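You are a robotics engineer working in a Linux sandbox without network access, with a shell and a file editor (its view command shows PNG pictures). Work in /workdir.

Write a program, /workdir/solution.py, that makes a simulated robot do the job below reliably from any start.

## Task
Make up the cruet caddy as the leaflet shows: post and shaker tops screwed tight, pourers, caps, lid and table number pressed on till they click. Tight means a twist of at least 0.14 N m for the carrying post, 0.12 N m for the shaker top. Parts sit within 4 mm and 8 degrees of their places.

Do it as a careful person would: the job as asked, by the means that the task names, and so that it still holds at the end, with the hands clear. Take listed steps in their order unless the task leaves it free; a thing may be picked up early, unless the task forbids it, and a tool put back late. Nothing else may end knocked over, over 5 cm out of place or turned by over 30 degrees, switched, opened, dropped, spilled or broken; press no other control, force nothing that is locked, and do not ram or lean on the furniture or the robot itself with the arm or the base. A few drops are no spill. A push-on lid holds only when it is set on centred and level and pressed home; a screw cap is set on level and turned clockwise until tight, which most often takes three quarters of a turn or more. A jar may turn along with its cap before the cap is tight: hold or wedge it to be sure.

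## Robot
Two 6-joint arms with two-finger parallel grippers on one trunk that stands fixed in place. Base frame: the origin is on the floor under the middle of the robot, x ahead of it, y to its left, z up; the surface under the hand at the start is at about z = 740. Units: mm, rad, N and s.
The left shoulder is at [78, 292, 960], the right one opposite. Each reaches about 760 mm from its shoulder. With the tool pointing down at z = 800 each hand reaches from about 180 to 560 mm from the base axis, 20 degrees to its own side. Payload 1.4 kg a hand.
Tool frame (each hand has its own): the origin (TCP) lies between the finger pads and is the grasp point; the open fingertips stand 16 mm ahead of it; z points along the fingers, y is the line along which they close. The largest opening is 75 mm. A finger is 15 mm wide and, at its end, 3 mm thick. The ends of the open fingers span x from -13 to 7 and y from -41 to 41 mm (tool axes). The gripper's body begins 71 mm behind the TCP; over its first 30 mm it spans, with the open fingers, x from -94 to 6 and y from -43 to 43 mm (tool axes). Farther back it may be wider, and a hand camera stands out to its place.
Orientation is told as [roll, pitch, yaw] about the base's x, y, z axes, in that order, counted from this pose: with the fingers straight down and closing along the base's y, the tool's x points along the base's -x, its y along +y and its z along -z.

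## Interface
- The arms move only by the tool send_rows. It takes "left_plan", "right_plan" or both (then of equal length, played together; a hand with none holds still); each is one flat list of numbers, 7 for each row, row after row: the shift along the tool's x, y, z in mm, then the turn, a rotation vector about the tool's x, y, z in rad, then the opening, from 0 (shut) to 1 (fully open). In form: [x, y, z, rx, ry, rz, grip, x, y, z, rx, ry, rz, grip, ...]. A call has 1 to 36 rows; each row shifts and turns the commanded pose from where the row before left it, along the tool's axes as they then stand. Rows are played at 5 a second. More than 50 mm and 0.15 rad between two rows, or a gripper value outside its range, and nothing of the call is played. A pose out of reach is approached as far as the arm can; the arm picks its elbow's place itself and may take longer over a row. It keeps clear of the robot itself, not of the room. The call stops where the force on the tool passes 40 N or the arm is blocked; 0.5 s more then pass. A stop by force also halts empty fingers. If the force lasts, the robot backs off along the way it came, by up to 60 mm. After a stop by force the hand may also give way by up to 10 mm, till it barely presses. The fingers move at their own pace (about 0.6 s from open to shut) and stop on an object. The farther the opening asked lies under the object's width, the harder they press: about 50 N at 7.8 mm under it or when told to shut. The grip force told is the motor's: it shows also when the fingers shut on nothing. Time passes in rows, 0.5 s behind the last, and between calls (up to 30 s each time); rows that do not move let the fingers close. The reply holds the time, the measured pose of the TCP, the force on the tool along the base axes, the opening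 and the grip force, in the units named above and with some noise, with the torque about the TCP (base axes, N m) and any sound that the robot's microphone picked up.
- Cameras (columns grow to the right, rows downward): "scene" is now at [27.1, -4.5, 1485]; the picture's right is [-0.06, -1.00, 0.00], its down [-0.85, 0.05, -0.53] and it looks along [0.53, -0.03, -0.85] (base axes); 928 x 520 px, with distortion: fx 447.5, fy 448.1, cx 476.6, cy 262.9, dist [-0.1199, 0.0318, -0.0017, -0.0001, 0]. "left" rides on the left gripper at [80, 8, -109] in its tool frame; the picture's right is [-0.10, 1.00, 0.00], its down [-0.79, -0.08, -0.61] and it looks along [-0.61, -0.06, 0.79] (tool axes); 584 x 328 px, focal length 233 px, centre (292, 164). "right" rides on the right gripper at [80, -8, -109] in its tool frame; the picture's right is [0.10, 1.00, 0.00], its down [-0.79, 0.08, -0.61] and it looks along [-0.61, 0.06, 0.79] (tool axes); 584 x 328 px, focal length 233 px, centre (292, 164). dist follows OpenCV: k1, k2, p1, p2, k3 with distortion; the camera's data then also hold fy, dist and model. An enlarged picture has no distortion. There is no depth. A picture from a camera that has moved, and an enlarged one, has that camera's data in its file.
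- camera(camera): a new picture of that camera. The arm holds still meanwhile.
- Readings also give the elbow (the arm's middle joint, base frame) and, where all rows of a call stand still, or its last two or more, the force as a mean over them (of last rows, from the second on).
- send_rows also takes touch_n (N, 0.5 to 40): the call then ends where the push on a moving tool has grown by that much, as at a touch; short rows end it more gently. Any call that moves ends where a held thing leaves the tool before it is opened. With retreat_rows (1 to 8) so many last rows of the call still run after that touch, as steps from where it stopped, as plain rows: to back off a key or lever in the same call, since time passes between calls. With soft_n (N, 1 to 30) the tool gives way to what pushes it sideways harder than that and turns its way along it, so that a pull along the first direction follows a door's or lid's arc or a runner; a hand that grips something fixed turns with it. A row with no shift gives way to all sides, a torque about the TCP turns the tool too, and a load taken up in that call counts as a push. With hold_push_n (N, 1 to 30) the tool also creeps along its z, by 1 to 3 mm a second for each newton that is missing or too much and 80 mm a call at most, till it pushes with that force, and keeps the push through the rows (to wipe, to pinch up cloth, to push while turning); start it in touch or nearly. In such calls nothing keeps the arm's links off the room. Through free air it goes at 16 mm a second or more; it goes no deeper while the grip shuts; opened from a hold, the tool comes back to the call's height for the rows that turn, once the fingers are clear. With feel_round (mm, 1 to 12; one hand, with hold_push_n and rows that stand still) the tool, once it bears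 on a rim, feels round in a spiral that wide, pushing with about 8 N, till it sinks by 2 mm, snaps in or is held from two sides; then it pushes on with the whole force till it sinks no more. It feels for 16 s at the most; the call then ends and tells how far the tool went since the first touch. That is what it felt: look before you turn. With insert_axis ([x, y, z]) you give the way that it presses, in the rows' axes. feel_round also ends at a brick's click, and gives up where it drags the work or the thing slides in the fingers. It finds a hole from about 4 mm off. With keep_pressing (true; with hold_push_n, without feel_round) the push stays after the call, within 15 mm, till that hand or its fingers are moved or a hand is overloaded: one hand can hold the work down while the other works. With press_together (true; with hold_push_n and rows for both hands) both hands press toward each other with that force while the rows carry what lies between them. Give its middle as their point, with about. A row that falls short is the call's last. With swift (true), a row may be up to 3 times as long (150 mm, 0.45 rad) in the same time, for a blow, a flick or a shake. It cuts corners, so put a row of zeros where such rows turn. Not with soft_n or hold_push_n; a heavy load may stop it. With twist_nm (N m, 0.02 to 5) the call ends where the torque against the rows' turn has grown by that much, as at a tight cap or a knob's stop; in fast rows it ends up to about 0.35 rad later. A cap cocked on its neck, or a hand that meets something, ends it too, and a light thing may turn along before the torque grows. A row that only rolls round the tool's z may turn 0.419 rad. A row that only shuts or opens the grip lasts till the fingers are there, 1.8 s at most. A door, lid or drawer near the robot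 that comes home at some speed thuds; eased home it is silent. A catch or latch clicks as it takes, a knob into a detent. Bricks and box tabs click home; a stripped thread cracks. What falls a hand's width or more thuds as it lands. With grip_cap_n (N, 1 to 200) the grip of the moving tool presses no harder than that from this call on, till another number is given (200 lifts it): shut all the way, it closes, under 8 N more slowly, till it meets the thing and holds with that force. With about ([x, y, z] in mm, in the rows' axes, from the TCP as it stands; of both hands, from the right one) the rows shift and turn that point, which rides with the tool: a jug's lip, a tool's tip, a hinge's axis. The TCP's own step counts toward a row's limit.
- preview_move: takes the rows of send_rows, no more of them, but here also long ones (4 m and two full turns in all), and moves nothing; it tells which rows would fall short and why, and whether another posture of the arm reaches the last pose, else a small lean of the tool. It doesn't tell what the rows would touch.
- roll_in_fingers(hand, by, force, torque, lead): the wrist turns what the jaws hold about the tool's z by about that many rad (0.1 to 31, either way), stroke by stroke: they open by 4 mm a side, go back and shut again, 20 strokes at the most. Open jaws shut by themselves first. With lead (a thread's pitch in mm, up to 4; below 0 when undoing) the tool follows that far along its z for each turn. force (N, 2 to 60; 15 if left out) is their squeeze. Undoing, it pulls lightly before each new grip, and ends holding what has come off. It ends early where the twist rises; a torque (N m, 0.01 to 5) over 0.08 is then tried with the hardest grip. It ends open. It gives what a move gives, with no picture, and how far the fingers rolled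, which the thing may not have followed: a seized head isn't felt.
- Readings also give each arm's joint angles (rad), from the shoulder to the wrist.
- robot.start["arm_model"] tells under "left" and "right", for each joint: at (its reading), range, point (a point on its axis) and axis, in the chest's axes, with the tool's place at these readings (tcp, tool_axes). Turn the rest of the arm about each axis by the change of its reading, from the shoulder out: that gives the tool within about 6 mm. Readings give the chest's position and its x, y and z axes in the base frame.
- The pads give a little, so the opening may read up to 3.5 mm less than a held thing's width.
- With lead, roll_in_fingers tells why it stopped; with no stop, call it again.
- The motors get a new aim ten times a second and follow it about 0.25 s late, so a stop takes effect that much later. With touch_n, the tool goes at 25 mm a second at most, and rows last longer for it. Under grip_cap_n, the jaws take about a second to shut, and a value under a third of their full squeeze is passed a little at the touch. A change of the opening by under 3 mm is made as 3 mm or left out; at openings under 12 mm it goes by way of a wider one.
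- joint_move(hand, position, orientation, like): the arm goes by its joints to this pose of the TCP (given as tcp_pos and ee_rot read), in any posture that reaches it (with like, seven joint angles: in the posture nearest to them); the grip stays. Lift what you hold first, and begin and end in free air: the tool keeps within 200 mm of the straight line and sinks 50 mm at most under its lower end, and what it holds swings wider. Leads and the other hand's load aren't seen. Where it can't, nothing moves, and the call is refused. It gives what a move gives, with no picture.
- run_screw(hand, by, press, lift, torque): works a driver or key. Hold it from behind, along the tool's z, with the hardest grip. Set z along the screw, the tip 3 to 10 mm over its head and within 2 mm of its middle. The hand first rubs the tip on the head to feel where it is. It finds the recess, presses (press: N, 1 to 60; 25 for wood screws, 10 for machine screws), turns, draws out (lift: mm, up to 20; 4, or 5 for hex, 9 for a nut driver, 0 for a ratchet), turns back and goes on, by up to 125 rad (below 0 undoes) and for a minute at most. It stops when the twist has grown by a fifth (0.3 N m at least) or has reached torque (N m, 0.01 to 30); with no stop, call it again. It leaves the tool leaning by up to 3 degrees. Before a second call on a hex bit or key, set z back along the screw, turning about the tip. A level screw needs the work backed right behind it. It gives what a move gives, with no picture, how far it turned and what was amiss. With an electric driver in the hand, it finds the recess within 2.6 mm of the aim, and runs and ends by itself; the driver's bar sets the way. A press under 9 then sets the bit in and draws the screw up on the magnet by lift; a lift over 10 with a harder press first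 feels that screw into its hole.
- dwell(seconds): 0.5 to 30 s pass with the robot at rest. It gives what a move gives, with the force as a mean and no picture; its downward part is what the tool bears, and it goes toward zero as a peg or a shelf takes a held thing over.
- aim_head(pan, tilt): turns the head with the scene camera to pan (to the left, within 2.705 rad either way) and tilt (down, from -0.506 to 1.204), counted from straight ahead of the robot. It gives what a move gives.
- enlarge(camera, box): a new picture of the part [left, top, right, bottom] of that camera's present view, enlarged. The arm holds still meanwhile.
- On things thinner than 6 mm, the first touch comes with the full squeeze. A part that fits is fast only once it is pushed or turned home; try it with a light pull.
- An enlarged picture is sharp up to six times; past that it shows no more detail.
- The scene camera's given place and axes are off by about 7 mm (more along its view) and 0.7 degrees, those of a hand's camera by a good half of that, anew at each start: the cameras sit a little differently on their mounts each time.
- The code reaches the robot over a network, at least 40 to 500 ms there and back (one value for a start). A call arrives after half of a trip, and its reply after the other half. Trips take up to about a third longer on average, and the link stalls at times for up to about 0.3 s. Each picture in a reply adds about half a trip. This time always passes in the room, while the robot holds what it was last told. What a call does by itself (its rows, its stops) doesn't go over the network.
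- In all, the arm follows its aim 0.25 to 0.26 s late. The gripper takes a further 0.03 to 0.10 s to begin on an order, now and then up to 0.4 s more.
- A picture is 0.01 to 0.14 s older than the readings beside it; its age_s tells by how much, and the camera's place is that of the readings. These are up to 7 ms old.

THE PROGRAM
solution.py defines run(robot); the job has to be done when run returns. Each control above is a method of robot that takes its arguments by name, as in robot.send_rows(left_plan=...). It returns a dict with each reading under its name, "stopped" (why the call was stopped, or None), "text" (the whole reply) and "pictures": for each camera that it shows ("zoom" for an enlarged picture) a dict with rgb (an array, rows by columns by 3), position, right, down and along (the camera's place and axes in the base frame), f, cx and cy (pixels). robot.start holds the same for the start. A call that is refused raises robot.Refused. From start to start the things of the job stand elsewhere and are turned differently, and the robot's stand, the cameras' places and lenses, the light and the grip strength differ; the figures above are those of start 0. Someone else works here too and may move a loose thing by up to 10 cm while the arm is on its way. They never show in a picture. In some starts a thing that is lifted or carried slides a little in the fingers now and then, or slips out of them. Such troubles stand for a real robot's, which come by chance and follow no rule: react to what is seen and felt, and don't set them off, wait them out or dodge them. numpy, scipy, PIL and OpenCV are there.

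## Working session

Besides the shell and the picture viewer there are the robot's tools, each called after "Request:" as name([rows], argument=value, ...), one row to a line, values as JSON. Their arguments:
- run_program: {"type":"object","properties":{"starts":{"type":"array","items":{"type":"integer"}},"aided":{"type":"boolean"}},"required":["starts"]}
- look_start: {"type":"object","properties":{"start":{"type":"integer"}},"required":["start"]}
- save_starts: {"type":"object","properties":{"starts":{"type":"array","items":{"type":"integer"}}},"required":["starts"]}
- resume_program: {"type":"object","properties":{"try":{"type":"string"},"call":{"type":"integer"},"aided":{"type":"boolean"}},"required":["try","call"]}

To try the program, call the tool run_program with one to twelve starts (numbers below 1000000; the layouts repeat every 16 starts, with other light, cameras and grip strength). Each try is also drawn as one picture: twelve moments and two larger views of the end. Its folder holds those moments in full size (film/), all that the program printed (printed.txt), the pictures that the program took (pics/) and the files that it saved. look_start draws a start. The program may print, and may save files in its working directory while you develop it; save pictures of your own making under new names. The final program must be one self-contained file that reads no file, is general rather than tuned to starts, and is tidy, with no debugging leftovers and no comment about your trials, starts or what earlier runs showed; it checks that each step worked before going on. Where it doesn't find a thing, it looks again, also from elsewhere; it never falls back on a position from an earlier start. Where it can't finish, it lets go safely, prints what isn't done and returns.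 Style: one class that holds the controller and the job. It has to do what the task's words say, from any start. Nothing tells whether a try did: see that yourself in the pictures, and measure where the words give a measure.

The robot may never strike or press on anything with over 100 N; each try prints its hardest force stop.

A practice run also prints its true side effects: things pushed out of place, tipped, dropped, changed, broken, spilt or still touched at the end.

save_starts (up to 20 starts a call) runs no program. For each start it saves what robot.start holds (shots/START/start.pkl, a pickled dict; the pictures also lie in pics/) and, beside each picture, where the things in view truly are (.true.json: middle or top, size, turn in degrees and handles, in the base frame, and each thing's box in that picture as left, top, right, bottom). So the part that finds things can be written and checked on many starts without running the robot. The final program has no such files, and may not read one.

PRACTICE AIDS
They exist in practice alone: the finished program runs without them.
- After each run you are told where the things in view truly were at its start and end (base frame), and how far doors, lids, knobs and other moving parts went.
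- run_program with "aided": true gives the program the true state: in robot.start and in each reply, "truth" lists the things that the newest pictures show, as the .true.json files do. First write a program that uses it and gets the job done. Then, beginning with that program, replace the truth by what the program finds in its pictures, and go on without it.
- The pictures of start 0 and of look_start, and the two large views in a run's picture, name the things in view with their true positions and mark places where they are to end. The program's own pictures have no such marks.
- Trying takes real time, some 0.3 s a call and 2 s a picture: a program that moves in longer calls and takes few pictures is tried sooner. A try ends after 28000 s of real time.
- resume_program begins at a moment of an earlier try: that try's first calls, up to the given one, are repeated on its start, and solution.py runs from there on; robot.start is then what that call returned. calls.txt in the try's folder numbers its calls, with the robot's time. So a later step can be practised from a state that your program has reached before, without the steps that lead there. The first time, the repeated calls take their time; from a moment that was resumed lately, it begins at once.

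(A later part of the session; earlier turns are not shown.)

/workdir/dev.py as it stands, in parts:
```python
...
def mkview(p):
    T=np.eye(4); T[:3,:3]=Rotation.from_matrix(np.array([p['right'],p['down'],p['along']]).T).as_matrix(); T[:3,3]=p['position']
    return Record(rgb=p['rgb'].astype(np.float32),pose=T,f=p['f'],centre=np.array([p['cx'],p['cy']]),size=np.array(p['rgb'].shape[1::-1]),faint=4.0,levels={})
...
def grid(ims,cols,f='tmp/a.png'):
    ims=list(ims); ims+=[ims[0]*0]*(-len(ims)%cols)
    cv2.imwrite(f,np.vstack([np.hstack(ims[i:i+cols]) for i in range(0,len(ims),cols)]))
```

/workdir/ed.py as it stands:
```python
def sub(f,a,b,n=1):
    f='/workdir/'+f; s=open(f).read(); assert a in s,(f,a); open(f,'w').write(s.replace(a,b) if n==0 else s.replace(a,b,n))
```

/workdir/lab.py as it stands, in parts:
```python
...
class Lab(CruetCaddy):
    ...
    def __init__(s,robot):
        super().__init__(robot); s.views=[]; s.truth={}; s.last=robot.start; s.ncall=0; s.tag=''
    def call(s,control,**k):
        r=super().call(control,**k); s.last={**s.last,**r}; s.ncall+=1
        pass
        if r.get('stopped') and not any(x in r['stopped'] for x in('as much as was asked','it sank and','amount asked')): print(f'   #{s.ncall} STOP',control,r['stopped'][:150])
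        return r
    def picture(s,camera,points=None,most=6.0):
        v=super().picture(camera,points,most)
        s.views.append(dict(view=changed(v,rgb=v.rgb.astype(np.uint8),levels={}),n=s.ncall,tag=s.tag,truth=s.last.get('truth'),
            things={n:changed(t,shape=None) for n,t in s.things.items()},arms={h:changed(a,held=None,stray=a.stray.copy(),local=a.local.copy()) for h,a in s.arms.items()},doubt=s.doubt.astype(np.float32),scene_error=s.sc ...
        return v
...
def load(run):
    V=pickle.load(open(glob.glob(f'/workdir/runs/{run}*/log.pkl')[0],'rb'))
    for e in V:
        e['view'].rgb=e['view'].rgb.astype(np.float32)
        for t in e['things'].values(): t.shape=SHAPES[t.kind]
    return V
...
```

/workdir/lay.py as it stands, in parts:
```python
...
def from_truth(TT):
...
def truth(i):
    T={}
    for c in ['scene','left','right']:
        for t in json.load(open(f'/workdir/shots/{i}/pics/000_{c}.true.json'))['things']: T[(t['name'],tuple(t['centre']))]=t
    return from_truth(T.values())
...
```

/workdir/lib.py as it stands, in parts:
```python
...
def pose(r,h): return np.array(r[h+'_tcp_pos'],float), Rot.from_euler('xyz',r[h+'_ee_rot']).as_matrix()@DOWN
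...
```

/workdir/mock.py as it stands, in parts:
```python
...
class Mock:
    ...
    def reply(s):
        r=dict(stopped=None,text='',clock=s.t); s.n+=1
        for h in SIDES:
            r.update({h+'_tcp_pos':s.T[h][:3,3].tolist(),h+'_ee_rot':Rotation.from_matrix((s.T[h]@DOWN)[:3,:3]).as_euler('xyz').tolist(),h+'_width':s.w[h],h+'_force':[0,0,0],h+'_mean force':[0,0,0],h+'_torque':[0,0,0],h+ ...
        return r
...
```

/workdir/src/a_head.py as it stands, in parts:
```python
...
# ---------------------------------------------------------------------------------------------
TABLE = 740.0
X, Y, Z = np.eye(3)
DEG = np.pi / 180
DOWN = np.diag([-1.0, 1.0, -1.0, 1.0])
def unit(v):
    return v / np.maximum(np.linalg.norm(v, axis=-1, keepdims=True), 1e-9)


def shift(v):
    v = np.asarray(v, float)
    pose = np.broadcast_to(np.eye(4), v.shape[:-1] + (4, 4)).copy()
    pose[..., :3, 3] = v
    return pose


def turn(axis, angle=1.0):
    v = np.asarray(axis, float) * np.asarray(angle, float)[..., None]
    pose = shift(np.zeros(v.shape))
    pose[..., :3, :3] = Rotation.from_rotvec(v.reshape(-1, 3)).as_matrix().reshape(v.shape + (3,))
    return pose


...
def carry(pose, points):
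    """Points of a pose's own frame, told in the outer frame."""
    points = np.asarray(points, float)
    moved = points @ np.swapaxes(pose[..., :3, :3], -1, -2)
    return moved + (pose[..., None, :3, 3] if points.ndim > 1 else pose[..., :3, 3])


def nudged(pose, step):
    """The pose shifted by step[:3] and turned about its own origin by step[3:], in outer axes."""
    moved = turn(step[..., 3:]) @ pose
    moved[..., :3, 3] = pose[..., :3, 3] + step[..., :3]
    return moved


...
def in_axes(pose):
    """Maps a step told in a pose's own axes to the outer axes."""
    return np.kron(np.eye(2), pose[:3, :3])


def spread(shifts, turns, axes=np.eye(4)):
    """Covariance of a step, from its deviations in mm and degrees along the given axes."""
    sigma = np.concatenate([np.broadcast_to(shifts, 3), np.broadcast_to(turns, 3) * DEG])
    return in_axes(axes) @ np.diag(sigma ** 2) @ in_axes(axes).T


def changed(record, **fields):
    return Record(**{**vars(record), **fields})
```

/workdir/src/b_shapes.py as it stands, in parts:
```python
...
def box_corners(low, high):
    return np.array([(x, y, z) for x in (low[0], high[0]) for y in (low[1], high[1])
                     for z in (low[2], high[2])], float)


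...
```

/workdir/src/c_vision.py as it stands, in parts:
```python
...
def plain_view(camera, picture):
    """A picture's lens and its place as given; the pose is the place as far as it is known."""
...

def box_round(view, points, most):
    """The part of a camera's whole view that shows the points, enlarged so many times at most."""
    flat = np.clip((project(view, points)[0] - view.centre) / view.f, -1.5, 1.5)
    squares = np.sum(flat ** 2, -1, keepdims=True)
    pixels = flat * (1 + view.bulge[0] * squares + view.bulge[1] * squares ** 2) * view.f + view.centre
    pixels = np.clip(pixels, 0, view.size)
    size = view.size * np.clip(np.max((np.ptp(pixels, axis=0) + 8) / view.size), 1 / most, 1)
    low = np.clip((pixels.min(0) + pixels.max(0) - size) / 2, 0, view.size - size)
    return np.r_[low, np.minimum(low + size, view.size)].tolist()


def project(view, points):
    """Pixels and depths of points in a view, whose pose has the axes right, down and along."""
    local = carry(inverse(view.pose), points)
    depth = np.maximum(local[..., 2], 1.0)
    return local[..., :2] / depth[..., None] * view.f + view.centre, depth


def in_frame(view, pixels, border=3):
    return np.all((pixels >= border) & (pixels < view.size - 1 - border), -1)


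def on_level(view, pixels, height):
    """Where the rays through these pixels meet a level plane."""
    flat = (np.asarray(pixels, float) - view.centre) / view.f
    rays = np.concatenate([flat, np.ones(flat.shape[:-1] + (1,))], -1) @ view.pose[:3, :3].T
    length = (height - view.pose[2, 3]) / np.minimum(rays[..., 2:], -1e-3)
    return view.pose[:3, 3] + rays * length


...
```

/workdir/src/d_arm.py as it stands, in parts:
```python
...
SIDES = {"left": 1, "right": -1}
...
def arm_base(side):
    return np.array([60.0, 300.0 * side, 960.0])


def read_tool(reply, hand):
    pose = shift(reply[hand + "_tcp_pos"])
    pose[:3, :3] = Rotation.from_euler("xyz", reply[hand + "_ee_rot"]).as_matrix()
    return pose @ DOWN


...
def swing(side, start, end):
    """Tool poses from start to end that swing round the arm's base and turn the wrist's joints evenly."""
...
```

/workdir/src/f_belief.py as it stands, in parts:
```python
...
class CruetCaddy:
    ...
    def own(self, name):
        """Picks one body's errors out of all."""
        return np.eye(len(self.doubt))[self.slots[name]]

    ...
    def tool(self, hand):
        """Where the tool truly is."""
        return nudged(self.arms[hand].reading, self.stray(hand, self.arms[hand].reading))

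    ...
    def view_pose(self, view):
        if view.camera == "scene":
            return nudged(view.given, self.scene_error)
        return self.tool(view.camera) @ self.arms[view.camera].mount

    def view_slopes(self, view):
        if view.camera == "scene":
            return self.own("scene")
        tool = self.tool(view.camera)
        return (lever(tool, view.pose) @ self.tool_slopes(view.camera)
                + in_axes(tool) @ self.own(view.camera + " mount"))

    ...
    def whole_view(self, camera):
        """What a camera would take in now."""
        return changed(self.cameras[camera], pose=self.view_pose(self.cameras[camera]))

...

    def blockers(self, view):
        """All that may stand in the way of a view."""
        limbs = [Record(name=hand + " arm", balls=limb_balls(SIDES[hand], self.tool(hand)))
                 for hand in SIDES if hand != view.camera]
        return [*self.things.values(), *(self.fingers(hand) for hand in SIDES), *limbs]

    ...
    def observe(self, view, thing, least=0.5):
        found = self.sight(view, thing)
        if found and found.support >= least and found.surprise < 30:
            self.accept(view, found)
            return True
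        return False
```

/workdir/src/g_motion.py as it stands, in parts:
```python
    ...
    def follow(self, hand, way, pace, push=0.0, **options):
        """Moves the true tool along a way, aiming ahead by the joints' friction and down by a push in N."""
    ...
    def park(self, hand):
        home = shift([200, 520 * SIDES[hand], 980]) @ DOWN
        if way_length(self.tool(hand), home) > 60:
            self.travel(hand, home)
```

View /workdir/tmp/a.png

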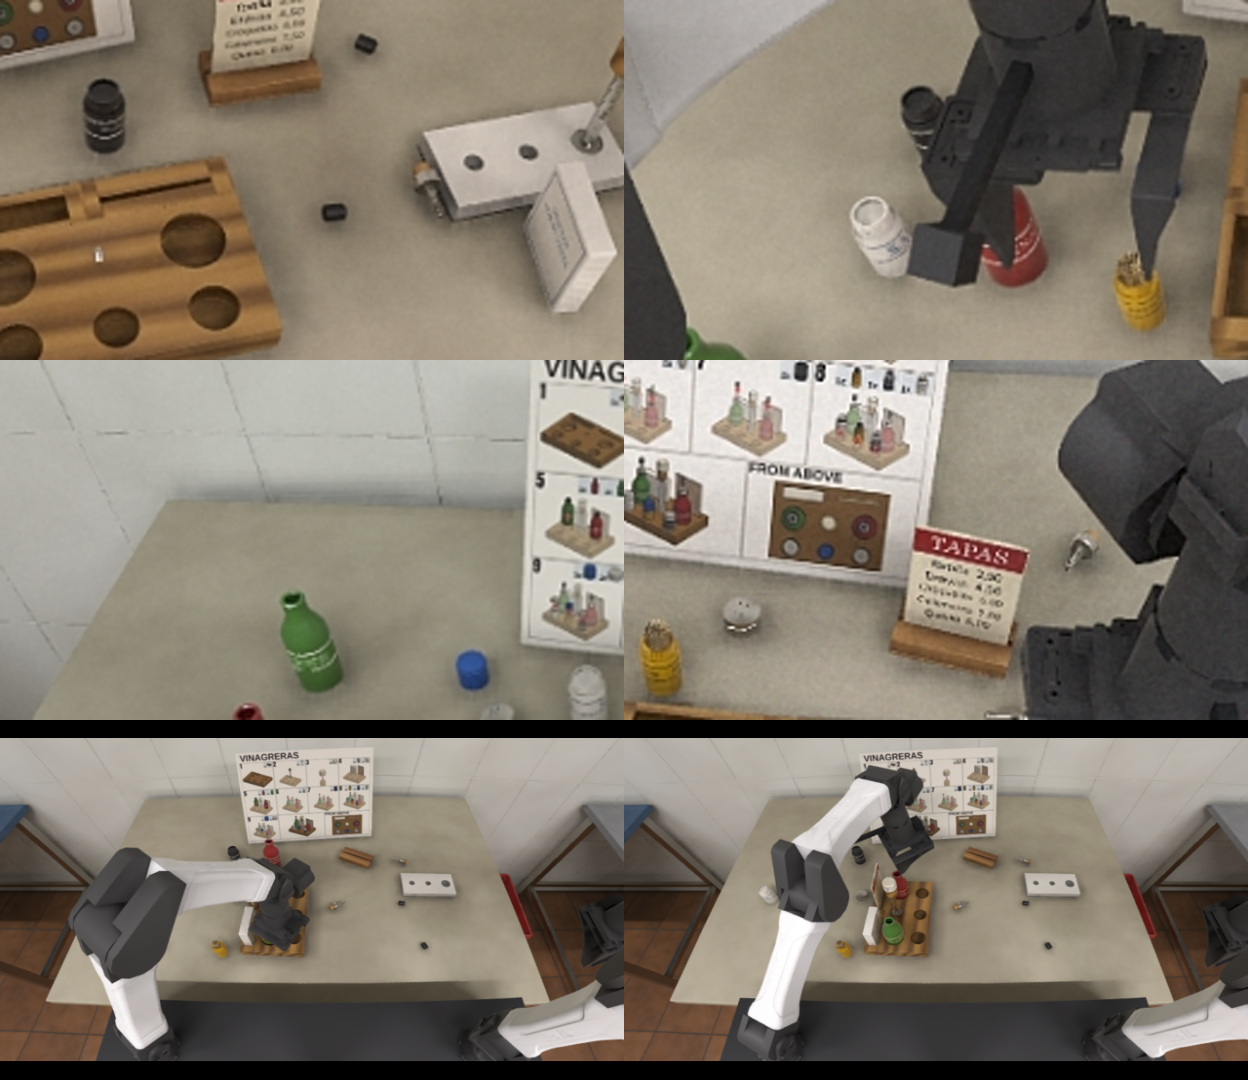

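```bash
cd /workdir && grep -h -o "the comm.\{0,200\}" runs/*/printed.txt runs/*/calls.txt | sort | uniq -c | sort -rn | head -5; grep -h "STOP" runs/*/printed.txt | sed 's/#[0-9]*//; s/[0-9.]\+/N/g' | cut -c1-170 | sort | uniq -c | sort -rn | head -12; sed -n 1,40p runs/034_start0/solution.py; cat > tmp/t.py <<'E'
from lab import *
ims=[]
for run in('024','025','030','033'):
  for e in load(run):
    v=e['view']; t=e['things'].get('menu')
    if t is None or v.camera=='scene': continue
    p=carry(t.pose,[0,0,100]); d=unit(v.pose[:3,3]-p); px,dep=project(v,p)
    if in_frame(v,px,40) and dep>20 and abs(d@t.pose[:3,1])>.35: ims.append((d@t.pose[:3,1],run,e['n'],v.rgb.astype(np.uint8)[::-1,::-1,::-1]))
ims.sort(key=lambda x:x[0]); print([(round(x[0],2),x[1],x[2]) for x in ims[:2]+ims[-2:]]); grid([x[3] for x in ims[:2]+ims[-2:]],2)
E
./py tmp/t.py
```

```text
     18 the commanded pose is now the measured one
      6 the commanded pose now lies on the row's line, as far along as the tool got
      5 the commanded pose now lies on the row's line, as far along as t
      4 the commanded pose is now the me
      1 the commanded pose now lies on the row's line, as far along as 
      8     STOP send_rows stopped in row N (left hand): the torque grew by the amount asked; the commanded pose is now the measured one
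      5     STOP send_rows stopped in row N (right hand): the force on the tool changed by as much as was asked; the commanded pose now lies on the row's line, as far along as t
      4     STOP send_rows stopped in row N (right hand): the force on the tool passed its limit at N N (the readings are from after the stop); the commanded pose is now the me
      1 STOP stopped in row N (right hand): the force on the tool passed its limit at N N (the readings are from after the stop); the commanded pose is now the measured one
      1     STOP send_rows stopped in row N (right hand): the force on the tool changed by as much as was asked; the commanded pose now lies on the row's line, as far along as 
      1     STOP send_rows stopped in row N (right hand): the arm was blocked; the commanded pose is now the measured one
      1     STOP send_rows stopped in row N (right hand): it sank and bears again, or is held from two sides; the commanded pose is now the measured one
import sys; sys.path.insert(0,'/workdir')
from lab import *
def run(robot):
    s=Lab.resume(robot,'top set'); s.verbose=False; t=s.things['top 1']; t.pose=shift(5*Z)@t.pose
    try:
        m=s.best_arc(t,SIDES); print(m.hand,np.degrees([m.start,m.end,np.arccos(-m.grasp[2,2])])); h=m.hand; a=s.arms[h]; s.park(OTHER[h])
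        a.opening=47; T=s.circle(t,m.grasp,m.start,m.end)[0]; s.travel(h,s.hover_near(h,T,t.pose[None,:3,3])); s.see_landmarks(s.picture(h),['block','salt']); s.glide(h,T)
        for k in range(6):
            s.see_landmarks(s.picture(h),['block','salt']); s.settle(h,s.circle(t,m.grasp,m.start,m.end)[0],within=1)
            s.set_opening(h,0); o=[s.last[h+'_torque'][2]]; A=np.linspace(m.start,m.end,3)
            for a0,a1 in zip(A,A[1:]):
                r=s.follow(h,s.circle(t,m.grasp,a0,a1),14,push=12 if k<4 else 25,twist_nm=.2); o.append(r[h+'_torque'][2]); s.picture('scene'); s.st(h,'stroke'); print('    ',s.tru('top 1'),s.tru('salt'))
                if r['stopped']: break
            s.play(h,straight(a.aim,a.reading)[1:]); s.set_opening(h,47); s.follow(h,s.circle(t,m.grasp,m.start-(m.start-heading((inverse(t.pose)@s.tool(h)@inverse(m.grasp))[:3,0])+.3)%(2*np.pi)+.3,m.start),30)
    finally: s.save(); print(s.ncall,s.last['clock'])
[(np.float64(-0.9), '024', 238), (np.float64(-0.64), '024', 283), (np.float64(0.94), '025', 378), (np.float64(0.94), '025', 379)]
```

View /workdir/tmp/a.png

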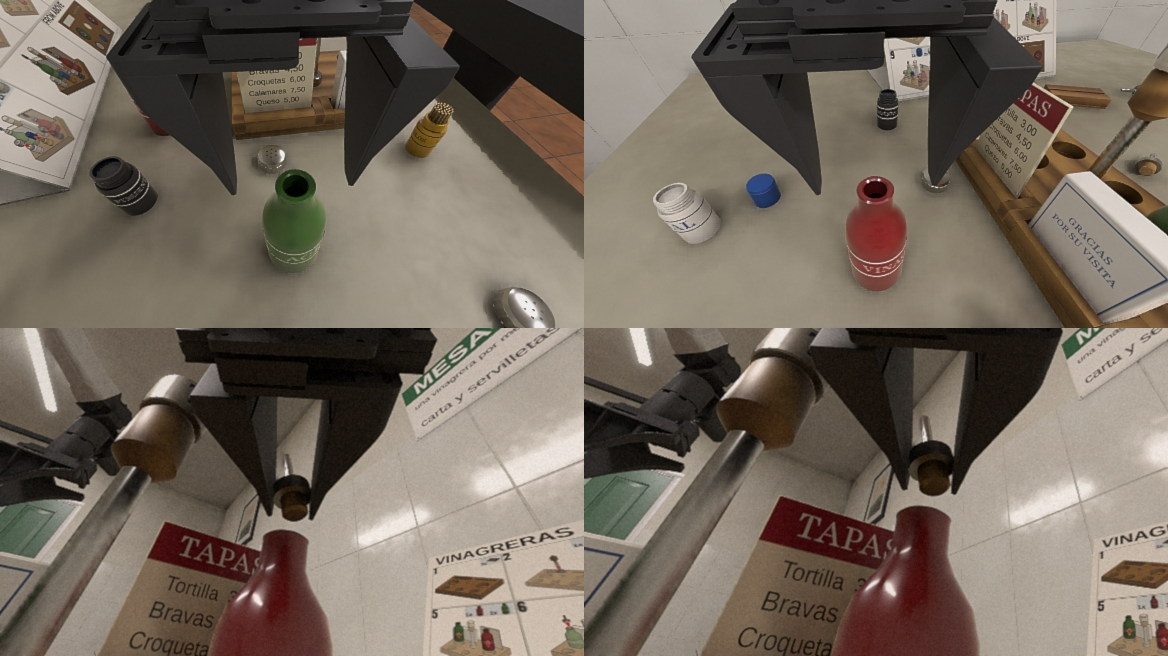

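```bash
cd /workdir && cp -r src bak/src_a
cat > tmp/e.py <<'E'
from ed import sub
sub('src/f_belief.py','return nudged(view.given, self.scene_error)','return view.given @ nudged(np.eye(4), self.scene_error)')
sub('src/f_belief.py','            return self.own("scene")','            return in_axes(view.given) @ self.own("scene")')
sub('src/c_vision.py','def project(view, points):','''def lens_matrix(view):
    """Maps a direction in the base frame to its pixel, counted as OpenCV does."""
    return np.array([[view.f, 0, view.centre[0] - 0.5], [0, view.f, view.centre[1] - 0.5], Z]) @ view.given[:3, :3].T


def pieced(tiles, whole, points, zoom):
    """One view of the points, made of enlarged tiles of a camera's whole view."""
    pixels = project(whole, points)[0] * zoom
    size = np.ptp(pixels, axis=0).astype(int)
    view = changed(whole, f=whole.f * zoom, centre=whole.centre * zoom - pixels.min(0), size=size, levels={},
                   faint=np.median([tile.faint for tile in tiles]))
    total = np.zeros((size[1], size[0], 4), np.float32)
    for tile in tiles:
        weight = np.outer(*[np.minimum(np.arange(count), np.arange(count)[::-1]) + 0.01 for count in tile.size[::-1]])
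        layers = np.dstack([tile.rgb * weight[..., None], weight]).astype(np.float32)
        total += cv2.warpPerspective(layers, lens_matrix(view) @ np.linalg.inv(lens_matrix(tile)), tuple(size.tolist()))
    view.rgb = total[..., :3] / np.maximum(total[..., 3:], 1e-6)
    return view


def project(view, points):''')
sub('src/f_belief.py','''    def blockers(self, view):''','''    def overview(self, zoom):
        """The scene camera's view of the whole table, enlarged."""
        whole, points = self.whole_view("scene"), box_corners(*TABLE_AREA)
        box, size = np.array(box_round(whole, points, 1.0, exact=True)), whole.size / zoom
        counts = np.ceil(1.04 * (box[2:] - box[:2]) / size).astype(int)
        lows = product(*[np.linspace(box[i], box[i + 2] - size[i], counts[i]) for i in (0, 1)])
        replies = [self.call("enlarge", camera="scene", box=np.r_[low, low + size].tolist()) for low in lows]
        return pieced([plain_view("scene", reply["pictures"]["zoom"]) for reply in replies], whole, points, zoom)

    def blockers(self, view):''')
sub('src/c_vision.py','''def box_round(view, points, most):
    """The part of a camera's whole view that shows the points, enlarged so many times at most."""
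    flat = np.clip((project(view, points)[0] - view.centre) / view.f, -1.5, 1.5)
    squares = np.sum(flat ** 2, -1, keepdims=True)
    pixels = flat * (1 + view.bulge[0] * squares + view.bulge[1] * squares ** 2) * view.f + view.centre
    pixels = np.clip(pixels, 0, view.size)
''','''def raw_pixels(view, points):
    """Where points lie in a camera's whole view, with its distortion, or else on its border."""
    flat = np.clip((project(view, points)[0] - view.centre) / view.f, -1.5, 1.5)
    squares = np.sum(flat ** 2, -1, keepdims=True)
    return np.clip(flat * (1 + view.bulge[0] * squares + view.bulge[1] * squares ** 2) * view.f + view.centre, 0, view.size)


def box_round(view, points, most):
    """The part of a camera's whole view that shows the points, enlarged so many times at most."""
    pixels = raw_pixels(view, points)
''')
sub('src/f_belief.py','''        box, size = np.array(box_round(whole, points, 1.0, exact=True)), whole.size / zoom
        counts = np.ceil(1.04 * (box[2:] - box[:2]) / size).astype(int)
        lows = product(*[np.linspace(box[i], box[i + 2] - size[i], counts[i]) for i in (0, 1)])
        replies = [self.call("enlarge", camera="scene", box=np.r_[low, low + size].tolist()) for low in lows]
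''','''        pixels, size = raw_pixels(whole, points), np.floor(whole.size / zoom)
        counts = np.ceil(1.06 * np.ptp(pixels, axis=0) / size).astype(int)
        lows = product(*[np.linspace(*ends) for ends in zip(pixels.min(0), pixels.max(0) - size, counts)])
        replies = [self.call("enlarge", camera="scene", box=np.floor([*low, *(low + size)]).tolist()) for low in lows]
''')
sub('src/a_head.py','TABLE = 740.0\n','TABLE = 740.0\nTABLE_AREA = (170, -720, TABLE), (840, 720, TABLE + 90)\n')
sub('src/g_motion.py','''        home = shift([200, 520 * SIDES[hand], 980]) @ DOWN
''','''        home = parked_tool(SIDES[hand])
''')
sub('src/d_arm.py','def read_tool(','''def parked_tool(side):
    return shift(arm_base(side)) @ turn(Z, 75 * DEG * side) @ shift([270, 0, 40]) @ DOWN


def read_tool(''')
E
./py tmp/e.py && cat > solution.py <<'E'
import sys; sys.path.insert(0,'/workdir')
from lab import *
def run(robot):
    s=Lab(robot)
    for h in SIDES: s.follow(h,swing(SIDES[h],s.tool(h),parked_tool(SIDES[h])),40)
    s.call('aim_head',pan=0.0,tilt=1.0); s.cameras['scene']=s.picture('scene'); T=s.last.get('truth')
    v=s.overview(3); v.rgb=v.rgb.round().astype(np.uint8)
    pickle.dump(dict(view=v,truth=T,arms=s.arms,cam=s.cameras['scene']),open('over.pkl','wb')); cv2.imwrite('over.jpg',v.rgb[...,::-1]); print(v.size,s.ncall)
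E
./py mock.py 0; python3 - <<'E'
import json
for i in range(16):
    print([(t['tilt'],t['foot_top_z'],t['size']) for t in json.load(open(f'/workdir/shots/{i}/pics/000_scene.true.json'))['things'] if t['name']=='steel pourer'][:1],end='') if i<4 else 0
E
```

```text
[3064 1113] 16
mock ok 3 6.6 0.7222270965576172
[(90, [740.0, 763.0], [23.0, 23.0, 51.0])][(90, [737.0, 765.0], [23.0, 23.0, 51.0])][(90, [740.0, 763.0], [23.0, 23.0, 51.0])][(90, [740.0, 763.0], [23.0, 23.0, 51.0])]
```

Request:
run_program(starts=[17,18,19,37,22,23,26,30], aided=true)

```text
start 17: the program ran to its end; ended at 13 s after 16 calls; force stops 0; side effects: none; picture: runs/036_start17/film.png
truly, at the start (base frame, mm): cruet caddy block middle [465.0, -90.0, 761.0], turned -90.0 degrees; ceramic oil cruet middle [321.0, 214.0, 796.0], turned 82.0 degrees; ceramic vinegar cruet middle [612.0, 109.0, 796.0], turned 114.0 degrees; salt shaker middle [590.0, 366.0, 771.0], turned -164.0 degrees; pepper shaker middle [610.0, -124.0, 771.0], turned 136.0 degrees; toothpick pot middle [441.0, 285.0, 774.0], turned 79.0 degrees; napkin pack middle [402.0, -445.0, 782.0], turned 172.0 degrees; tapas menu middle [646.0, -272.0, 806.0], turned -91.0 degrees; carrying post middle [501.0, -520.0, 818.0], turned -90.0 degrees; table number middle [250.0, -516.0, 752.0], turned -31.0 degrees; steel pourer middle [488.0, -372.0, 751.0], turned 89.0 degrees; pourer cap middle [658.0, -378.0, 747.0], turned -135.0 degrees; steel pourer middle [329.0, -163.0, 751.0], turned 149.0 degrees; pourer cap middle [487.0, -289.0, 747.0], turned -96.0 degrees; shaker top middle [291.0, 48.0, 749.0], turned -55.0 degrees; shaker top middle [562.0, 247.0, 749.0], turned -179.0 degrees
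truly, at the end (base frame, mm): cruet caddy block middle [465.0, -90.0, 761.0], turned -90.0 degrees; ceramic oil cruet middle [321.0, 214.0, 796.0], turned 82.0 degrees; ceramic vinegar cruet middle [612.0, 109.0, 796.0], turned 114.0 degrees; salt shaker middle [590.0, 366.0, 771.0], turned -164.0 degrees; pepper shaker middle [610.0, -124.0, 771.0], turned 136.0 degrees; toothpick pot middle [441.0, 285.0, 774.0], turned 79.0 degrees; napkin pack middle [402.0, -445.0, 782.0], turned 172.0 degrees; tapas menu middle [646.0, -272.0, 806.0], turned -91.0 degrees; carrying post middle [501.0, -520.0, 818.0], turned -90.0 degrees; table number middle [250.0, -516.0, 752.0], turned -31.0 degrees; steel pourer middle [488.0, -372.0, 751.0], turned 89.0 degrees; pourer cap middle [658.0, -378.0, 747.0], turned -135.0 degrees; steel pourer middle [329.0, -163.0, 751.0], turned 149.0 degrees; pourer cap middle [487.0, -289.0, 747.0], turned -96.0 degrees; shaker top middle [291.0, 48.0, 749.0], turned -55.0 degrees; shaker top middle [562.0, 247.0, 749.0], turned -179.0 degrees
[3367 1082] 16

start 18: the program ran to its end; ended at 11 s after 10 calls; force stops 0; side effects: none; picture: runs/036_start18/film.png
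truly, at the start (base frame, mm): cruet caddy block middle [485.0, 183.0, 761.0], turned -114.0 degrees; ceramic oil cruet middle [729.0, 406.0, 796.0], turned -94.0 degrees; ceramic vinegar cruet middle [578.0, 400.0, 796.0], turned 150.0 degrees; salt shaker middle [691.0, 112.0, 771.0], turned 3.0 degrees; pepper shaker middle [502.0, 409.0, 771.0], turned -22.0 degrees; toothpick pot middle [373.0, 484.0, 774.0], turned 133.0 degrees; napkin pack middle [326.0, -41.0, 782.0], turned 35.0 degrees; tapas menu middle [605.0, -128.0, 806.0], turned -95.0 degrees; carrying post middle [595.0, -378.0, 818.0], turned -111.0 degrees; table number middle [329.0, -133.0, 752.0], turned 101.0 degrees; steel pourer middle [470.0, -128.0, 751.0], turned -69.0 degrees; pourer cap middle [388.0, -187.0, 747.0], turned -101.0 degrees; steel pourer middle [470.0, -332.0, 751.0], turned 89.0 degrees; pourer cap middle [712.0, -118.0, 747.0], turned 12.0 degrees; shaker top middle [675.0, 203.0, 749.0], turned -6.0 degrees; shaker top middle [315.0, 296.0, 749.0], turned -152.0 degrees
truly, at the end (base frame, mm): cruet caddy block middle [485.0, 183.0, 761.0], turned -114.0 degrees; ceramic oil cruet middle [729.0, 406.0, 796.0], turned -94.0 degrees; ceramic vinegar cruet middle [578.0, 400.0, 796.0], turned 150.0 degrees; salt shaker middle [691.0, 112.0, 771.0], turned 3.0 degrees; pepper shaker middle [502.0, 409.0, 771.0], turned -22.0 degrees; toothpick pot middle [373.0, 484.0, 774.0], turned 133.0 degrees; napkin pack middle [326.0, -41.0, 782.0], turned 35.0 degrees; tapas menu middle [605.0, -128.0, 806.0], turned -95.0 degrees; carrying post middle [595.0, -378.0, 818.0], turned -111.0 degrees; table number middle [329.0, -133.0, 752.0], turned 101.0 degrees; steel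 pourer middle [470.0, -128.0, 751.0], turned -69.0 degrees; pourer cap middle [388.0, -187.0, 747.0], turned -101.0 degrees; steel pourer middle [470.0, -332.0, 751.0], turned 89.0 degrees; pourer cap middle [712.0, -118.0, 747.0], turned 12.0 degrees; shaker top middle [675.0, 203.0, 749.0], turned -6.0 degrees; shaker top middle [315.0, 296.0, 749.0], turned -152.0 degrees
[2930  940] 10

start 19: the program ran to its end; ended at 8 s after 10 calls; force stops 0; side effects: none; picture: runs/036_start19/film.png
truly, at the start (base frame, mm): cruet caddy block middle [465.0, 210.0, 761.0], turned -90.0 degrees; ceramic oil cruet middle [287.0, 424.0, 796.0], turned -164.0 degrees; ceramic vinegar cruet middle [600.0, 523.0, 796.0], turned 75.0 degrees; salt shaker middle [410.0, 507.0, 771.0], turned -47.0 degrees; pepper shaker middle [290.0, 222.0, 771.0], turned 30.0 degrees; toothpick pot middle [618.0, 270.0, 774.0], turned -23.0 degrees; napkin pack middle [639.0, 55.0, 782.0], turned -94.0 degrees; tapas menu middle [552.0, 6.0, 806.0], turned -109.0 degrees; carrying post middle [427.0, -198.0, 818.0], turned -72.0 degrees; table number middle [520.0, -328.0, 752.0], turned 4.0 degrees; steel pourer middle [318.0, 122.0, 751.0], turned 118.0 degrees; pourer cap middle [474.0, -11.0, 747.0], turned 164.0 degrees; steel pourer middle [651.0, -93.0, 751.0], turned -157.0 degrees; pourer cap middle [590.0, -122.0, 747.0], turned 81.0 degrees; shaker top middle [423.0, 392.0, 749.0], turned 119.0 degrees; toothpick pot lid middle [545.0, 450.0, 755.0], turned -163.0 degrees
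truly, at the end (base frame, mm): cruet caddy block middle [465.0, 210.0, 761.0], turned -90.0 degrees; ceramic oil cruet middle [287.0, 424.0, 796.0], turned -164.0 degrees; ceramic vinegar cruet middle [600.0, 523.0, 796.0], turned 75.0 degrees; salt shaker middle [410.0, 507.0, 771.0], turned -47.0 degrees; pepper shaker middle [290.0, 222.0, 771.0], turned 30.0 degrees; toothpick pot middle [618.0, 270.0, 774.0], turned -23.0 degrees; napkin pack middle [639.0, 55.0, 782.0], turned -94.0 degrees; tapas menu middle [552.0, 6.0, 806.0], turned -109.0 degrees; carrying post middle [427.0, -198.0, 818.0], turned -72.0 degrees; table number middle [520.0, -328.0, 752.0], turned 4.0 degrees; steel pourer middle [318.0, 122.0, 751.0], turned 118.0 degrees; pourer cap middle [474.0, -11.0, 747.0], turned 164.0 degrees; steel pourer middle [651.0, -93.0, 751.0], turned -157.0 degrees; pourer cap middle [590.0, -122.0, 747.0], turned 81.0 degrees; shaker top middle [679.0, 488.0, 749.0], turned 90.0 degrees; shaker top middle [423.0, 392.0, 749.0], turned 119.0 degrees
[2888  927] 10

start 37: the program ran to its end; ended at 15 s after 12 calls; force stops 0; side effects: none; picture: runs/036_start37/film.png
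truly, at the start (base frame, mm): cruet caddy block middle [465.0, 60.0, 761.0], turned -90.0 degrees; ceramic oil cruet middle [498.0, 230.0, 796.0], turned -148.0 degrees; ceramic vinegar cruet middle [218.0, 354.0, 796.0], turned -101.0 degrees; salt shaker middle [310.0, 464.0, 771.0], turned -78.0 degrees; pepper shaker middle [418.0, 253.0, 771.0], turned -111.0 degrees; toothpick pot middle [631.0, 351.0, 774.0], turned -176.0 degrees; napkin pack middle [529.0, -119.0, 782.0], turned -85.0 degrees; tapas menu middle [644.0, -68.0, 806.0], turned -93.0 degrees; carrying post middle [482.0, -321.0, 818.0], turned -85.0 degrees; table number middle [319.0, -421.0, 752.0], turned -101.0 degrees; steel pourer middle [293.0, -124.0, 751.0], turned -139.0 degrees; pourer cap middle [635.0, 41.0, 747.0], turned 70.0 degrees; steel pourer middle [454.0, -106.0, 751.0], turned 53.0 degrees; pourer cap middle [288.0, 127.0, 747.0], turned 91.0 degrees; shaker top middle [643.0, 192.0, 749.0], turned -70.0 degrees; shaker top middle [545.0, 498.0, 749.0], turned -97.0 degrees
truly, at the end (base frame, mm): cruet caddy block middle [465.0, 60.0, 761.0], turned -90.0 degrees; ceramic oil cruet middle [498.0, 230.0, 796.0], turned -148.0 degrees; ceramic vinegar cruet middle [218.0, 354.0, 796.0], turned -101.0 degrees; salt shaker middle [310.0, 464.0, 771.0], turned -78.0 degrees; pepper shaker middle [418.0, 253.0, 771.0], turned -111.0 degrees; toothpick pot middle [631.0, 351.0, 774.0], turned -176.0 degrees; napkin pack middle [529.0, -119.0, 782.0], turned -85.0 degrees; tapas menu middle [644.0, -68.0, 806.0], turned -93.0 degrees; carrying post middle [482.0, -321.0, 818.0], turned -85.0 degrees; table number middle [319.0, -421.0, 752.0], turned -101.0 degrees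; steel pourer middle [293.0, -124.0, 751.0], turned -139.0 degrees; pourer cap middle [635.0, 41.0, 747.0], turned 70.0 degrees; steel pourer middle [454.0, -106.0, 751.0], turned 53.0 degrees; pourer cap middle [288.0, 127.0, 747.0], turned 91.0 degrees; shaker top middle [643.0, 192.0, 749.0], turned -70.0 degrees; shaker top middle [545.0, 498.0, 749.0], turned -97.0 degrees
[3045  980] 12

start 22: the program ran to its end; ended at 12 s after 12 calls; force stops 0; side effects: none; picture: runs/036_start22/film.png
truly, at the start (base frame, mm): cruet caddy block middle [471.0, 55.0, 761.0], turned -95.0 degrees; ceramic oil cruet middle [537.0, 281.0, 796.0], turned 42.0 degrees; ceramic vinegar cruet middle [435.0, 466.0, 796.0], turned -70.0 degrees; salt shaker middle [314.0, 261.0, 771.0], turned 142.0 degrees; pepper shaker middle [614.0, 384.0, 771.0], turned 83.0 degrees; toothpick pot middle [605.0, 135.0, 774.0], turned 21.0 degrees; napkin pack middle [341.0, -347.0, 782.0], turned -171.0 degrees; tapas menu middle [655.0, -107.0, 806.0], turned -104.0 degrees; carrying post middle [566.0, -353.0, 818.0], turned -88.0 degrees; table number middle [479.0, -162.0, 752.0], turned -10.0 degrees; steel pourer middle [760.0, -226.0, 751.0], turned 147.0 degrees; pourer cap middle [389.0, -439.0, 747.0], turned 161.0 degrees; steel pourer middle [572.0, -155.0, 751.0], turned 88.0 degrees; pourer cap middle [491.0, -440.0, 747.0], turned 117.0 degrees; shaker top middle [672.0, 74.0, 749.0], turned -112.0 degrees; shaker top middle [413.0, 288.0, 749.0], turned -89.0 degrees
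truly, at the end (base frame, mm): cruet caddy block middle [471.0, 55.0, 761.0], turned -95.0 degrees; ceramic oil cruet middle [537.0, 281.0, 796.0], turned 42.0 degrees; ceramic vinegar cruet middle [435.0, 466.0, 796.0], turned -70.0 degrees; salt shaker middle [314.0, 261.0, 771.0], turned 142.0 degrees; pepper shaker middle [614.0, 384.0, 771.0], turned 83.0 degrees; toothpick pot middle [605.0, 135.0, 774.0], turned 21.0 degrees; napkin pack middle [341.0, -347.0, 782.0], turned -171.0 degrees; tapas menu middle [655.0, -107.0, 806.0], turned -104.0 degrees; carrying post middle [566.0, -353.0, 818.0], turned -88.0 degrees; table number middle [479.0, -162.0, 752.0], turned -10.0 degrees; steel pourer middle [760.0, -226.0, 751.0], turned 147.0 degrees; pourer cap middle [389.0, -439.0, 747.0], turned 161.0 degrees; steel pourer middle [572.0, -155.0, 751.0], turned 88.0 degrees; pourer cap middle [491.0, -440.0, 747.0], turned 117.0 degrees; shaker top middle [672.0, 74.0, 749.0], turned -112.0 degrees; shaker top middle [413.0, 288.0, 749.0], turned -89.0 degrees
[3081  991] 12

start 23: the program ran to its end; ended at 9 s after 10 calls; force stops 0; side effects: none; picture: runs/036_start23/film.png
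truly, at the start (base frame, mm): cruet caddy block middle [465.0, -190.0, 761.0], turned -90.0 degrees; ceramic oil cruet middle [340.0, -141.0, 796.0], turned -4.0 degrees; ceramic vinegar cruet middle [598.0, 36.0, 796.0], turned 100.0 degrees; salt shaker middle [529.0, 188.0, 771.0], turned 113.0 degrees; pepper shaker middle [494.0, 72.0, 771.0], turned -25.0 degrees; toothpick pot middle [600.0, -146.0, 774.0], turned -113.0 degrees; napkin pack middle [315.0, -398.0, 782.0], turned 60.0 degrees; tapas menu middle [583.0, -395.0, 806.0], turned -78.0 degrees; carrying post middle [457.0, -527.0, 818.0], turned -86.0 degrees; table number middle [299.0, -593.0, 752.0], turned 36.0 degrees; steel pourer middle [277.0, -496.0, 751.0], turned 50.0 degrees; pourer cap middle [507.0, -584.0, 747.0], turned -51.0 degrees; steel pourer middle [464.0, -662.0, 751.0], turned -13.0 degrees; pourer cap middle [611.0, -214.0, 747.0], turned -100.0 degrees; shaker top middle [264.0, -117.0, 749.0], turned -23.0 degrees; shaker top middle [679.0, 50.0, 749.0], turned -13.0 degrees
truly, at the end (base frame, mm): cruet caddy block middle [465.0, -190.0, 761.0], turned -90.0 degrees; ceramic oil cruet middle [340.0, -141.0, 796.0], turned -4.0 degrees; ceramic vinegar cruet middle [598.0, 36.0, 796.0], turned 100.0 degrees; salt shaker middle [529.0, 188.0, 771.0], turned 113.0 degrees; pepper shaker middle [494.0, 72.0, 771.0], turned -25.0 degrees; toothpick pot middle [600.0, -146.0, 774.0], turned -113.0 degrees; napkin pack middle [315.0, -398.0, 782.0], turned 60.0 degrees; tapas menu middle [583.0, -395.0, 806.0], turned -78.0 degrees; carrying post middle [457.0, -527.0, 818.0], turned -86.0 degrees; table number middle [299.0, -593.0, 752.0], turned 36.0 degrees;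 steel pourer middle [277.0, -496.0, 751.0], turned 50.0 degrees; pourer cap middle [507.0, -584.0, 747.0], turned -51.0 degrees; steel pourer middle [464.0, -662.0, 751.0], turned -13.0 degrees; pourer cap middle [611.0, -214.0, 747.0], turned -100.0 degrees; shaker top middle [264.0, -117.0, 749.0], turned -23.0 degrees; shaker top middle [679.0, 50.0, 749.0], turned -13.0 degrees
[2893  930] 10

start 26: the program ran to its end; ended at 9 s after 12 calls; force stops 0; side effects: none; picture: runs/036_start26/film.png
truly, at the start (base frame, mm): cruet caddy block middle [556.0, 156.0, 761.0], turned -86.0 degrees; ceramic oil cruet middle [343.0, 206.0, 796.0], turned 112.0 degrees; ceramic vinegar cruet middle [501.0, 407.0, 796.0], turned 120.0 degrees; salt shaker middle [386.0, 386.0, 771.0], turned -127.0 degrees; pepper shaker middle [459.0, 607.0, 771.0], turned 117.0 degrees; toothpick pot middle [505.0, 509.0, 774.0], turned -149.0 degrees; napkin pack middle [431.0, -140.0, 782.0], turned 40.0 degrees; tapas menu middle [594.0, -45.0, 806.0], turned -81.0 degrees; carrying post middle [567.0, -256.0, 818.0], turned -87.0 degrees; table number middle [292.0, -214.0, 752.0], turned 79.0 degrees; steel pourer middle [477.0, -63.0, 751.0], turned -178.0 degrees; pourer cap middle [714.0, -316.0, 747.0], turned 24.0 degrees; steel pourer middle [670.0, -96.0, 751.0], turned -174.0 degrees; pourer cap middle [412.0, 108.0, 747.0], turned -27.0 degrees; shaker top middle [365.0, 483.0, 749.0], turned -166.0 degrees; shaker top middle [620.0, 352.0, 749.0], turned 90.0 degrees
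truly, at the end (base frame, mm): cruet caddy block middle [556.0, 156.0, 761.0], turned -86.0 degrees; ceramic oil cruet middle [343.0, 206.0, 796.0], turned 112.0 degrees; ceramic vinegar cruet middle [501.0, 407.0, 796.0], turned 120.0 degrees; salt shaker middle [386.0, 386.0, 771.0], turned -127.0 degrees; pepper shaker middle [459.0, 607.0, 771.0], turned 117.0 degrees; toothpick pot middle [505.0, 509.0, 774.0], turned -149.0 degrees; napkin pack middle [431.0, -140.0, 782.0], turned 40.0 degrees; tapas menu middle [594.0, -45.0, 806.0], turned -81.0 degrees; carrying post middle [567.0, -256.0, 818.0], turned -87.0 degrees; table number middle [292.0, -214.0, 752.0], turned 79.0 degrees; steel pourer middle [477.0, -63.0, 751.0], turned -178.0 degrees; pourer cap middle [714.0, -316.0, 747.0], turned 24.0 degrees; steel pourer middle [670.0, -96.0, 751.0], turned -174.0 degrees; pourer cap middle [412.0, 108.0, 747.0], turned -27.0 degrees; shaker top middle [365.0, 483.0, 749.0], turned -166.0 degrees; shaker top middle [620.0, 352.0, 749.0], turned 90.0 degrees
[3001  962] 12

start 30: the program ran to its end; ended at 12 s after 12 calls; force stops 0; side effects: none; picture: runs/036_start30/film.png
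truly, at the start (base frame, mm): cruet caddy block middle [533.0, 73.0, 761.0], turned 4.0 degrees; ceramic oil cruet middle [325.0, 470.0, 796.0], turned 156.0 degrees; ceramic vinegar cruet middle [476.0, 311.0, 796.0], turned 171.0 degrees; salt shaker middle [469.0, 406.0, 771.0], turned -10.0 degrees; pepper shaker middle [577.0, 402.0, 771.0], turned -2.0 degrees; toothpick pot middle [441.0, 204.0, 774.0], turned 145.0 degrees; napkin pack middle [620.0, -221.0, 782.0], turned 75.0 degrees; tapas menu middle [517.0, -191.0, 806.0], turned -120.0 degrees; carrying post middle [512.0, -400.0, 818.0], turned -85.0 degrees; table number middle [287.0, -210.0, 752.0], turned -48.0 degrees; steel pourer middle [359.0, -275.0, 751.0], turned 4.0 degrees; pourer cap middle [508.0, -64.0, 747.0], turned 58.0 degrees; steel pourer middle [433.0, -64.0, 751.0], turned 102.0 degrees; pourer cap middle [327.0, -74.0, 747.0], turned -145.0 degrees; shaker top middle [303.0, 101.0, 749.0], turned 68.0 degrees; shaker top middle [361.0, -23.0, 749.0], turned 124.0 degrees
truly, at the end (base frame, mm): cruet caddy block middle [533.0, 73.0, 761.0], turned 4.0 degrees; ceramic oil cruet middle [325.0, 470.0, 796.0], turned 156.0 degrees; ceramic vinegar cruet middle [476.0, 311.0, 796.0], turned 171.0 degrees; salt shaker middle [469.0, 406.0, 771.0], turned -10.0 degrees; pepper shaker middle [577.0, 402.0, 771.0], turned -2.0 degrees; toothpick pot middle [441.0, 204.0, 774.0], turned 145.0 degrees; napkin pack middle [620.0, -221.0, 782.0], turned 75.0 degrees; tapas menu middle [517.0, -191.0, 806.0], turned -120.0 degrees; carrying post middle [512.0, -400.0, 818.0], turned -85.0 degrees; table number middle [287.0, -210.0, 752.0], turned -48.0 degrees; steel pourer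 middle [359.0, -275.0, 751.0], turned 4.0 degrees; pourer cap middle [508.0, -64.0, 747.0], turned 58.0 degrees; steel pourer middle [433.0, -64.0, 751.0], turned 102.0 degrees; pourer cap middle [327.0, -74.0, 747.0], turned -145.0 degrees; shaker top middle [303.0, 101.0, 749.0], turned 68.0 degrees; shaker top middle [361.0, -23.0, 749.0], turned 124.0 degrees
[3185 1023] 12
```

```bash
cd /workdir
python3 -c "
import cv2,numpy as np
a=[cv2.imread(f'runs/036_start{i}/over.jpg') for i in (23,37)]
cv2.imwrite('tmp/a.png',np.vstack([cv2.resize(x,(1560,510),interpolation=cv2.INTER_AREA) for x in a]))"
```

```text
(no output)
```

View /workdir/tmp/a.png

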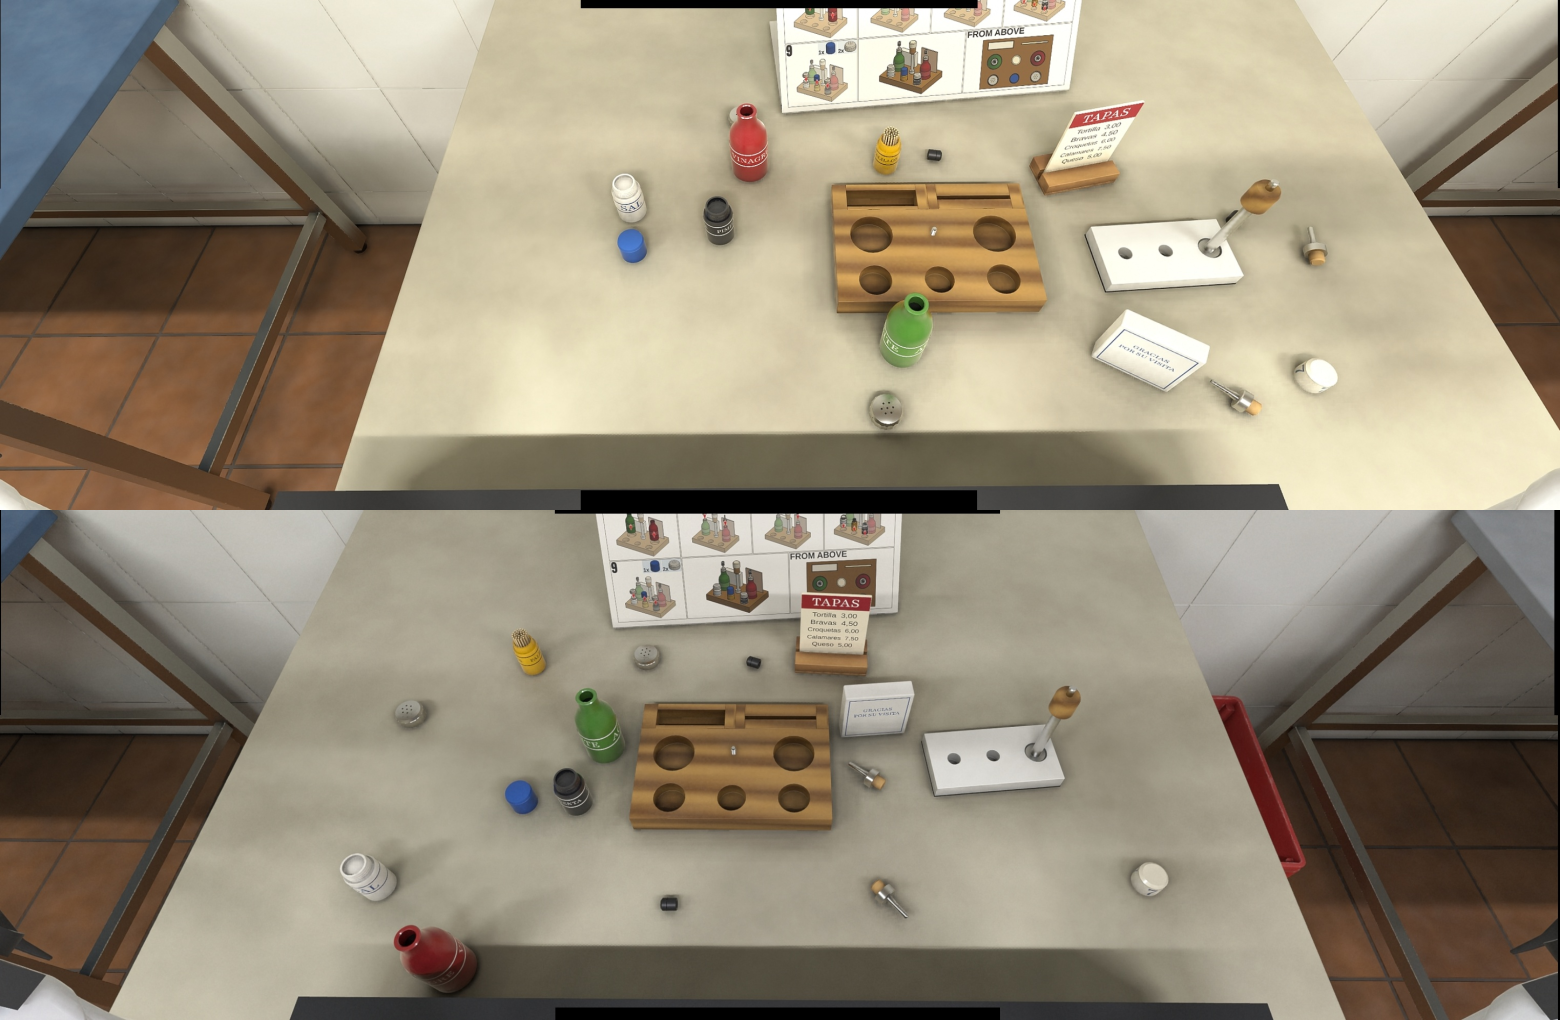

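```bash
cd /workdir && cat >> lab.py <<'E'
def over(i):
    d=pickle.load(open(glob.glob(f'/workdir/runs/*_start{i}/over.pkl')[-1],'rb')); v=d['view']; v.rgb=v.rgb.astype(np.float32); v.levels={}
    s=object.__new__(CruetCaddy); from mock import Mock; s.__init__(Mock(i%16)); s.arms=d['arms']; s.cameras['scene']=d['cam']
    T=truth(i%16); T.update({n:t for n,t in from_truth(d['truth'] or []).items() if ' ' not in n or n not in T}); return s,v,T
E
cat > tmp/t.py <<'E'
from lab import *
from scipy.optimize import least_squares
for i in (23,37,22):
    s,v,T=over(i); c=s.cameras['scene']; a=c.rgb.astype(np.uint8)
    for n,t in T.items(): s.put(n,t.pose,spread([.4,.4,.05],[.02,.02,.4]))
    for n in('block','oil','vinegar','pepper'): s.observe(v,s.things[n])
    print(i,s.scene_error*[1,1,1,57,57,57])
    if i==23: P=np.array([[783,112],[1069,89]])*v.size/[1560,510]; print(on_level(v,P,740))
    if i==37: P=np.array([[614,117],[898,101]])*v.size/[1560,510]; print(on_level(v,P,740))
p=pickle.load(open('shots/0/start.pkl','rb'))['pictures']['scene']; v=mkview(p)
u=cv2.undistortPoints(np.array([[[321,24],[526,6],[527,143],[347,168.]]]),np.array([[p['f'],0,p['cx']],[0,p['fy'],p['cy']],[0,0,1]]),p['dist'])[:,0]*p['f']+[p['cx'],p['cy']]
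def res(q): return (project(v,carry(shift([*q[:2],740])@turn(Z,q[2])@turn(X,-q[3]),[[-q[4]/2,0,q[5]],[q[4]/2,0,q[5]],[q[4]/2,0,0],[-q[4]/2,0,0]]))[0]-u).ravel()
r=least_squares(res,[750,0,-1.57,.3,400,300]); print(r.x,np.abs(r.fun).max())
cv2.imwrite('tmp/a.png',cv2.resize(cv2.imread('runs/036_start37/film/'+sorted(os.listdir('runs/036_start37/film'))[-1])[:200,300:620],None,fx=2.5,fy=2.5))
E
./py tmp/t.py
```

```text
23 [ 4.29  4.69 10.96 -0.12 -0.09  0.53]
[[ 697.5    -8.86  740.  ]
 [ 736.91 -428.64  740.  ]]
37 [ 3.25 -2.32 -7.62  0.1  -0.44 -0.15]
[[ 705.8   249.2   740.  ]
 [ 738.79 -172.    740.  ]]
22 [-4.11 -1.25  3.12  0.37  0.57 -0.11]
[793.63  35.39  -1.47   0.49 424.6  300.01] 2.1587650367995934
```

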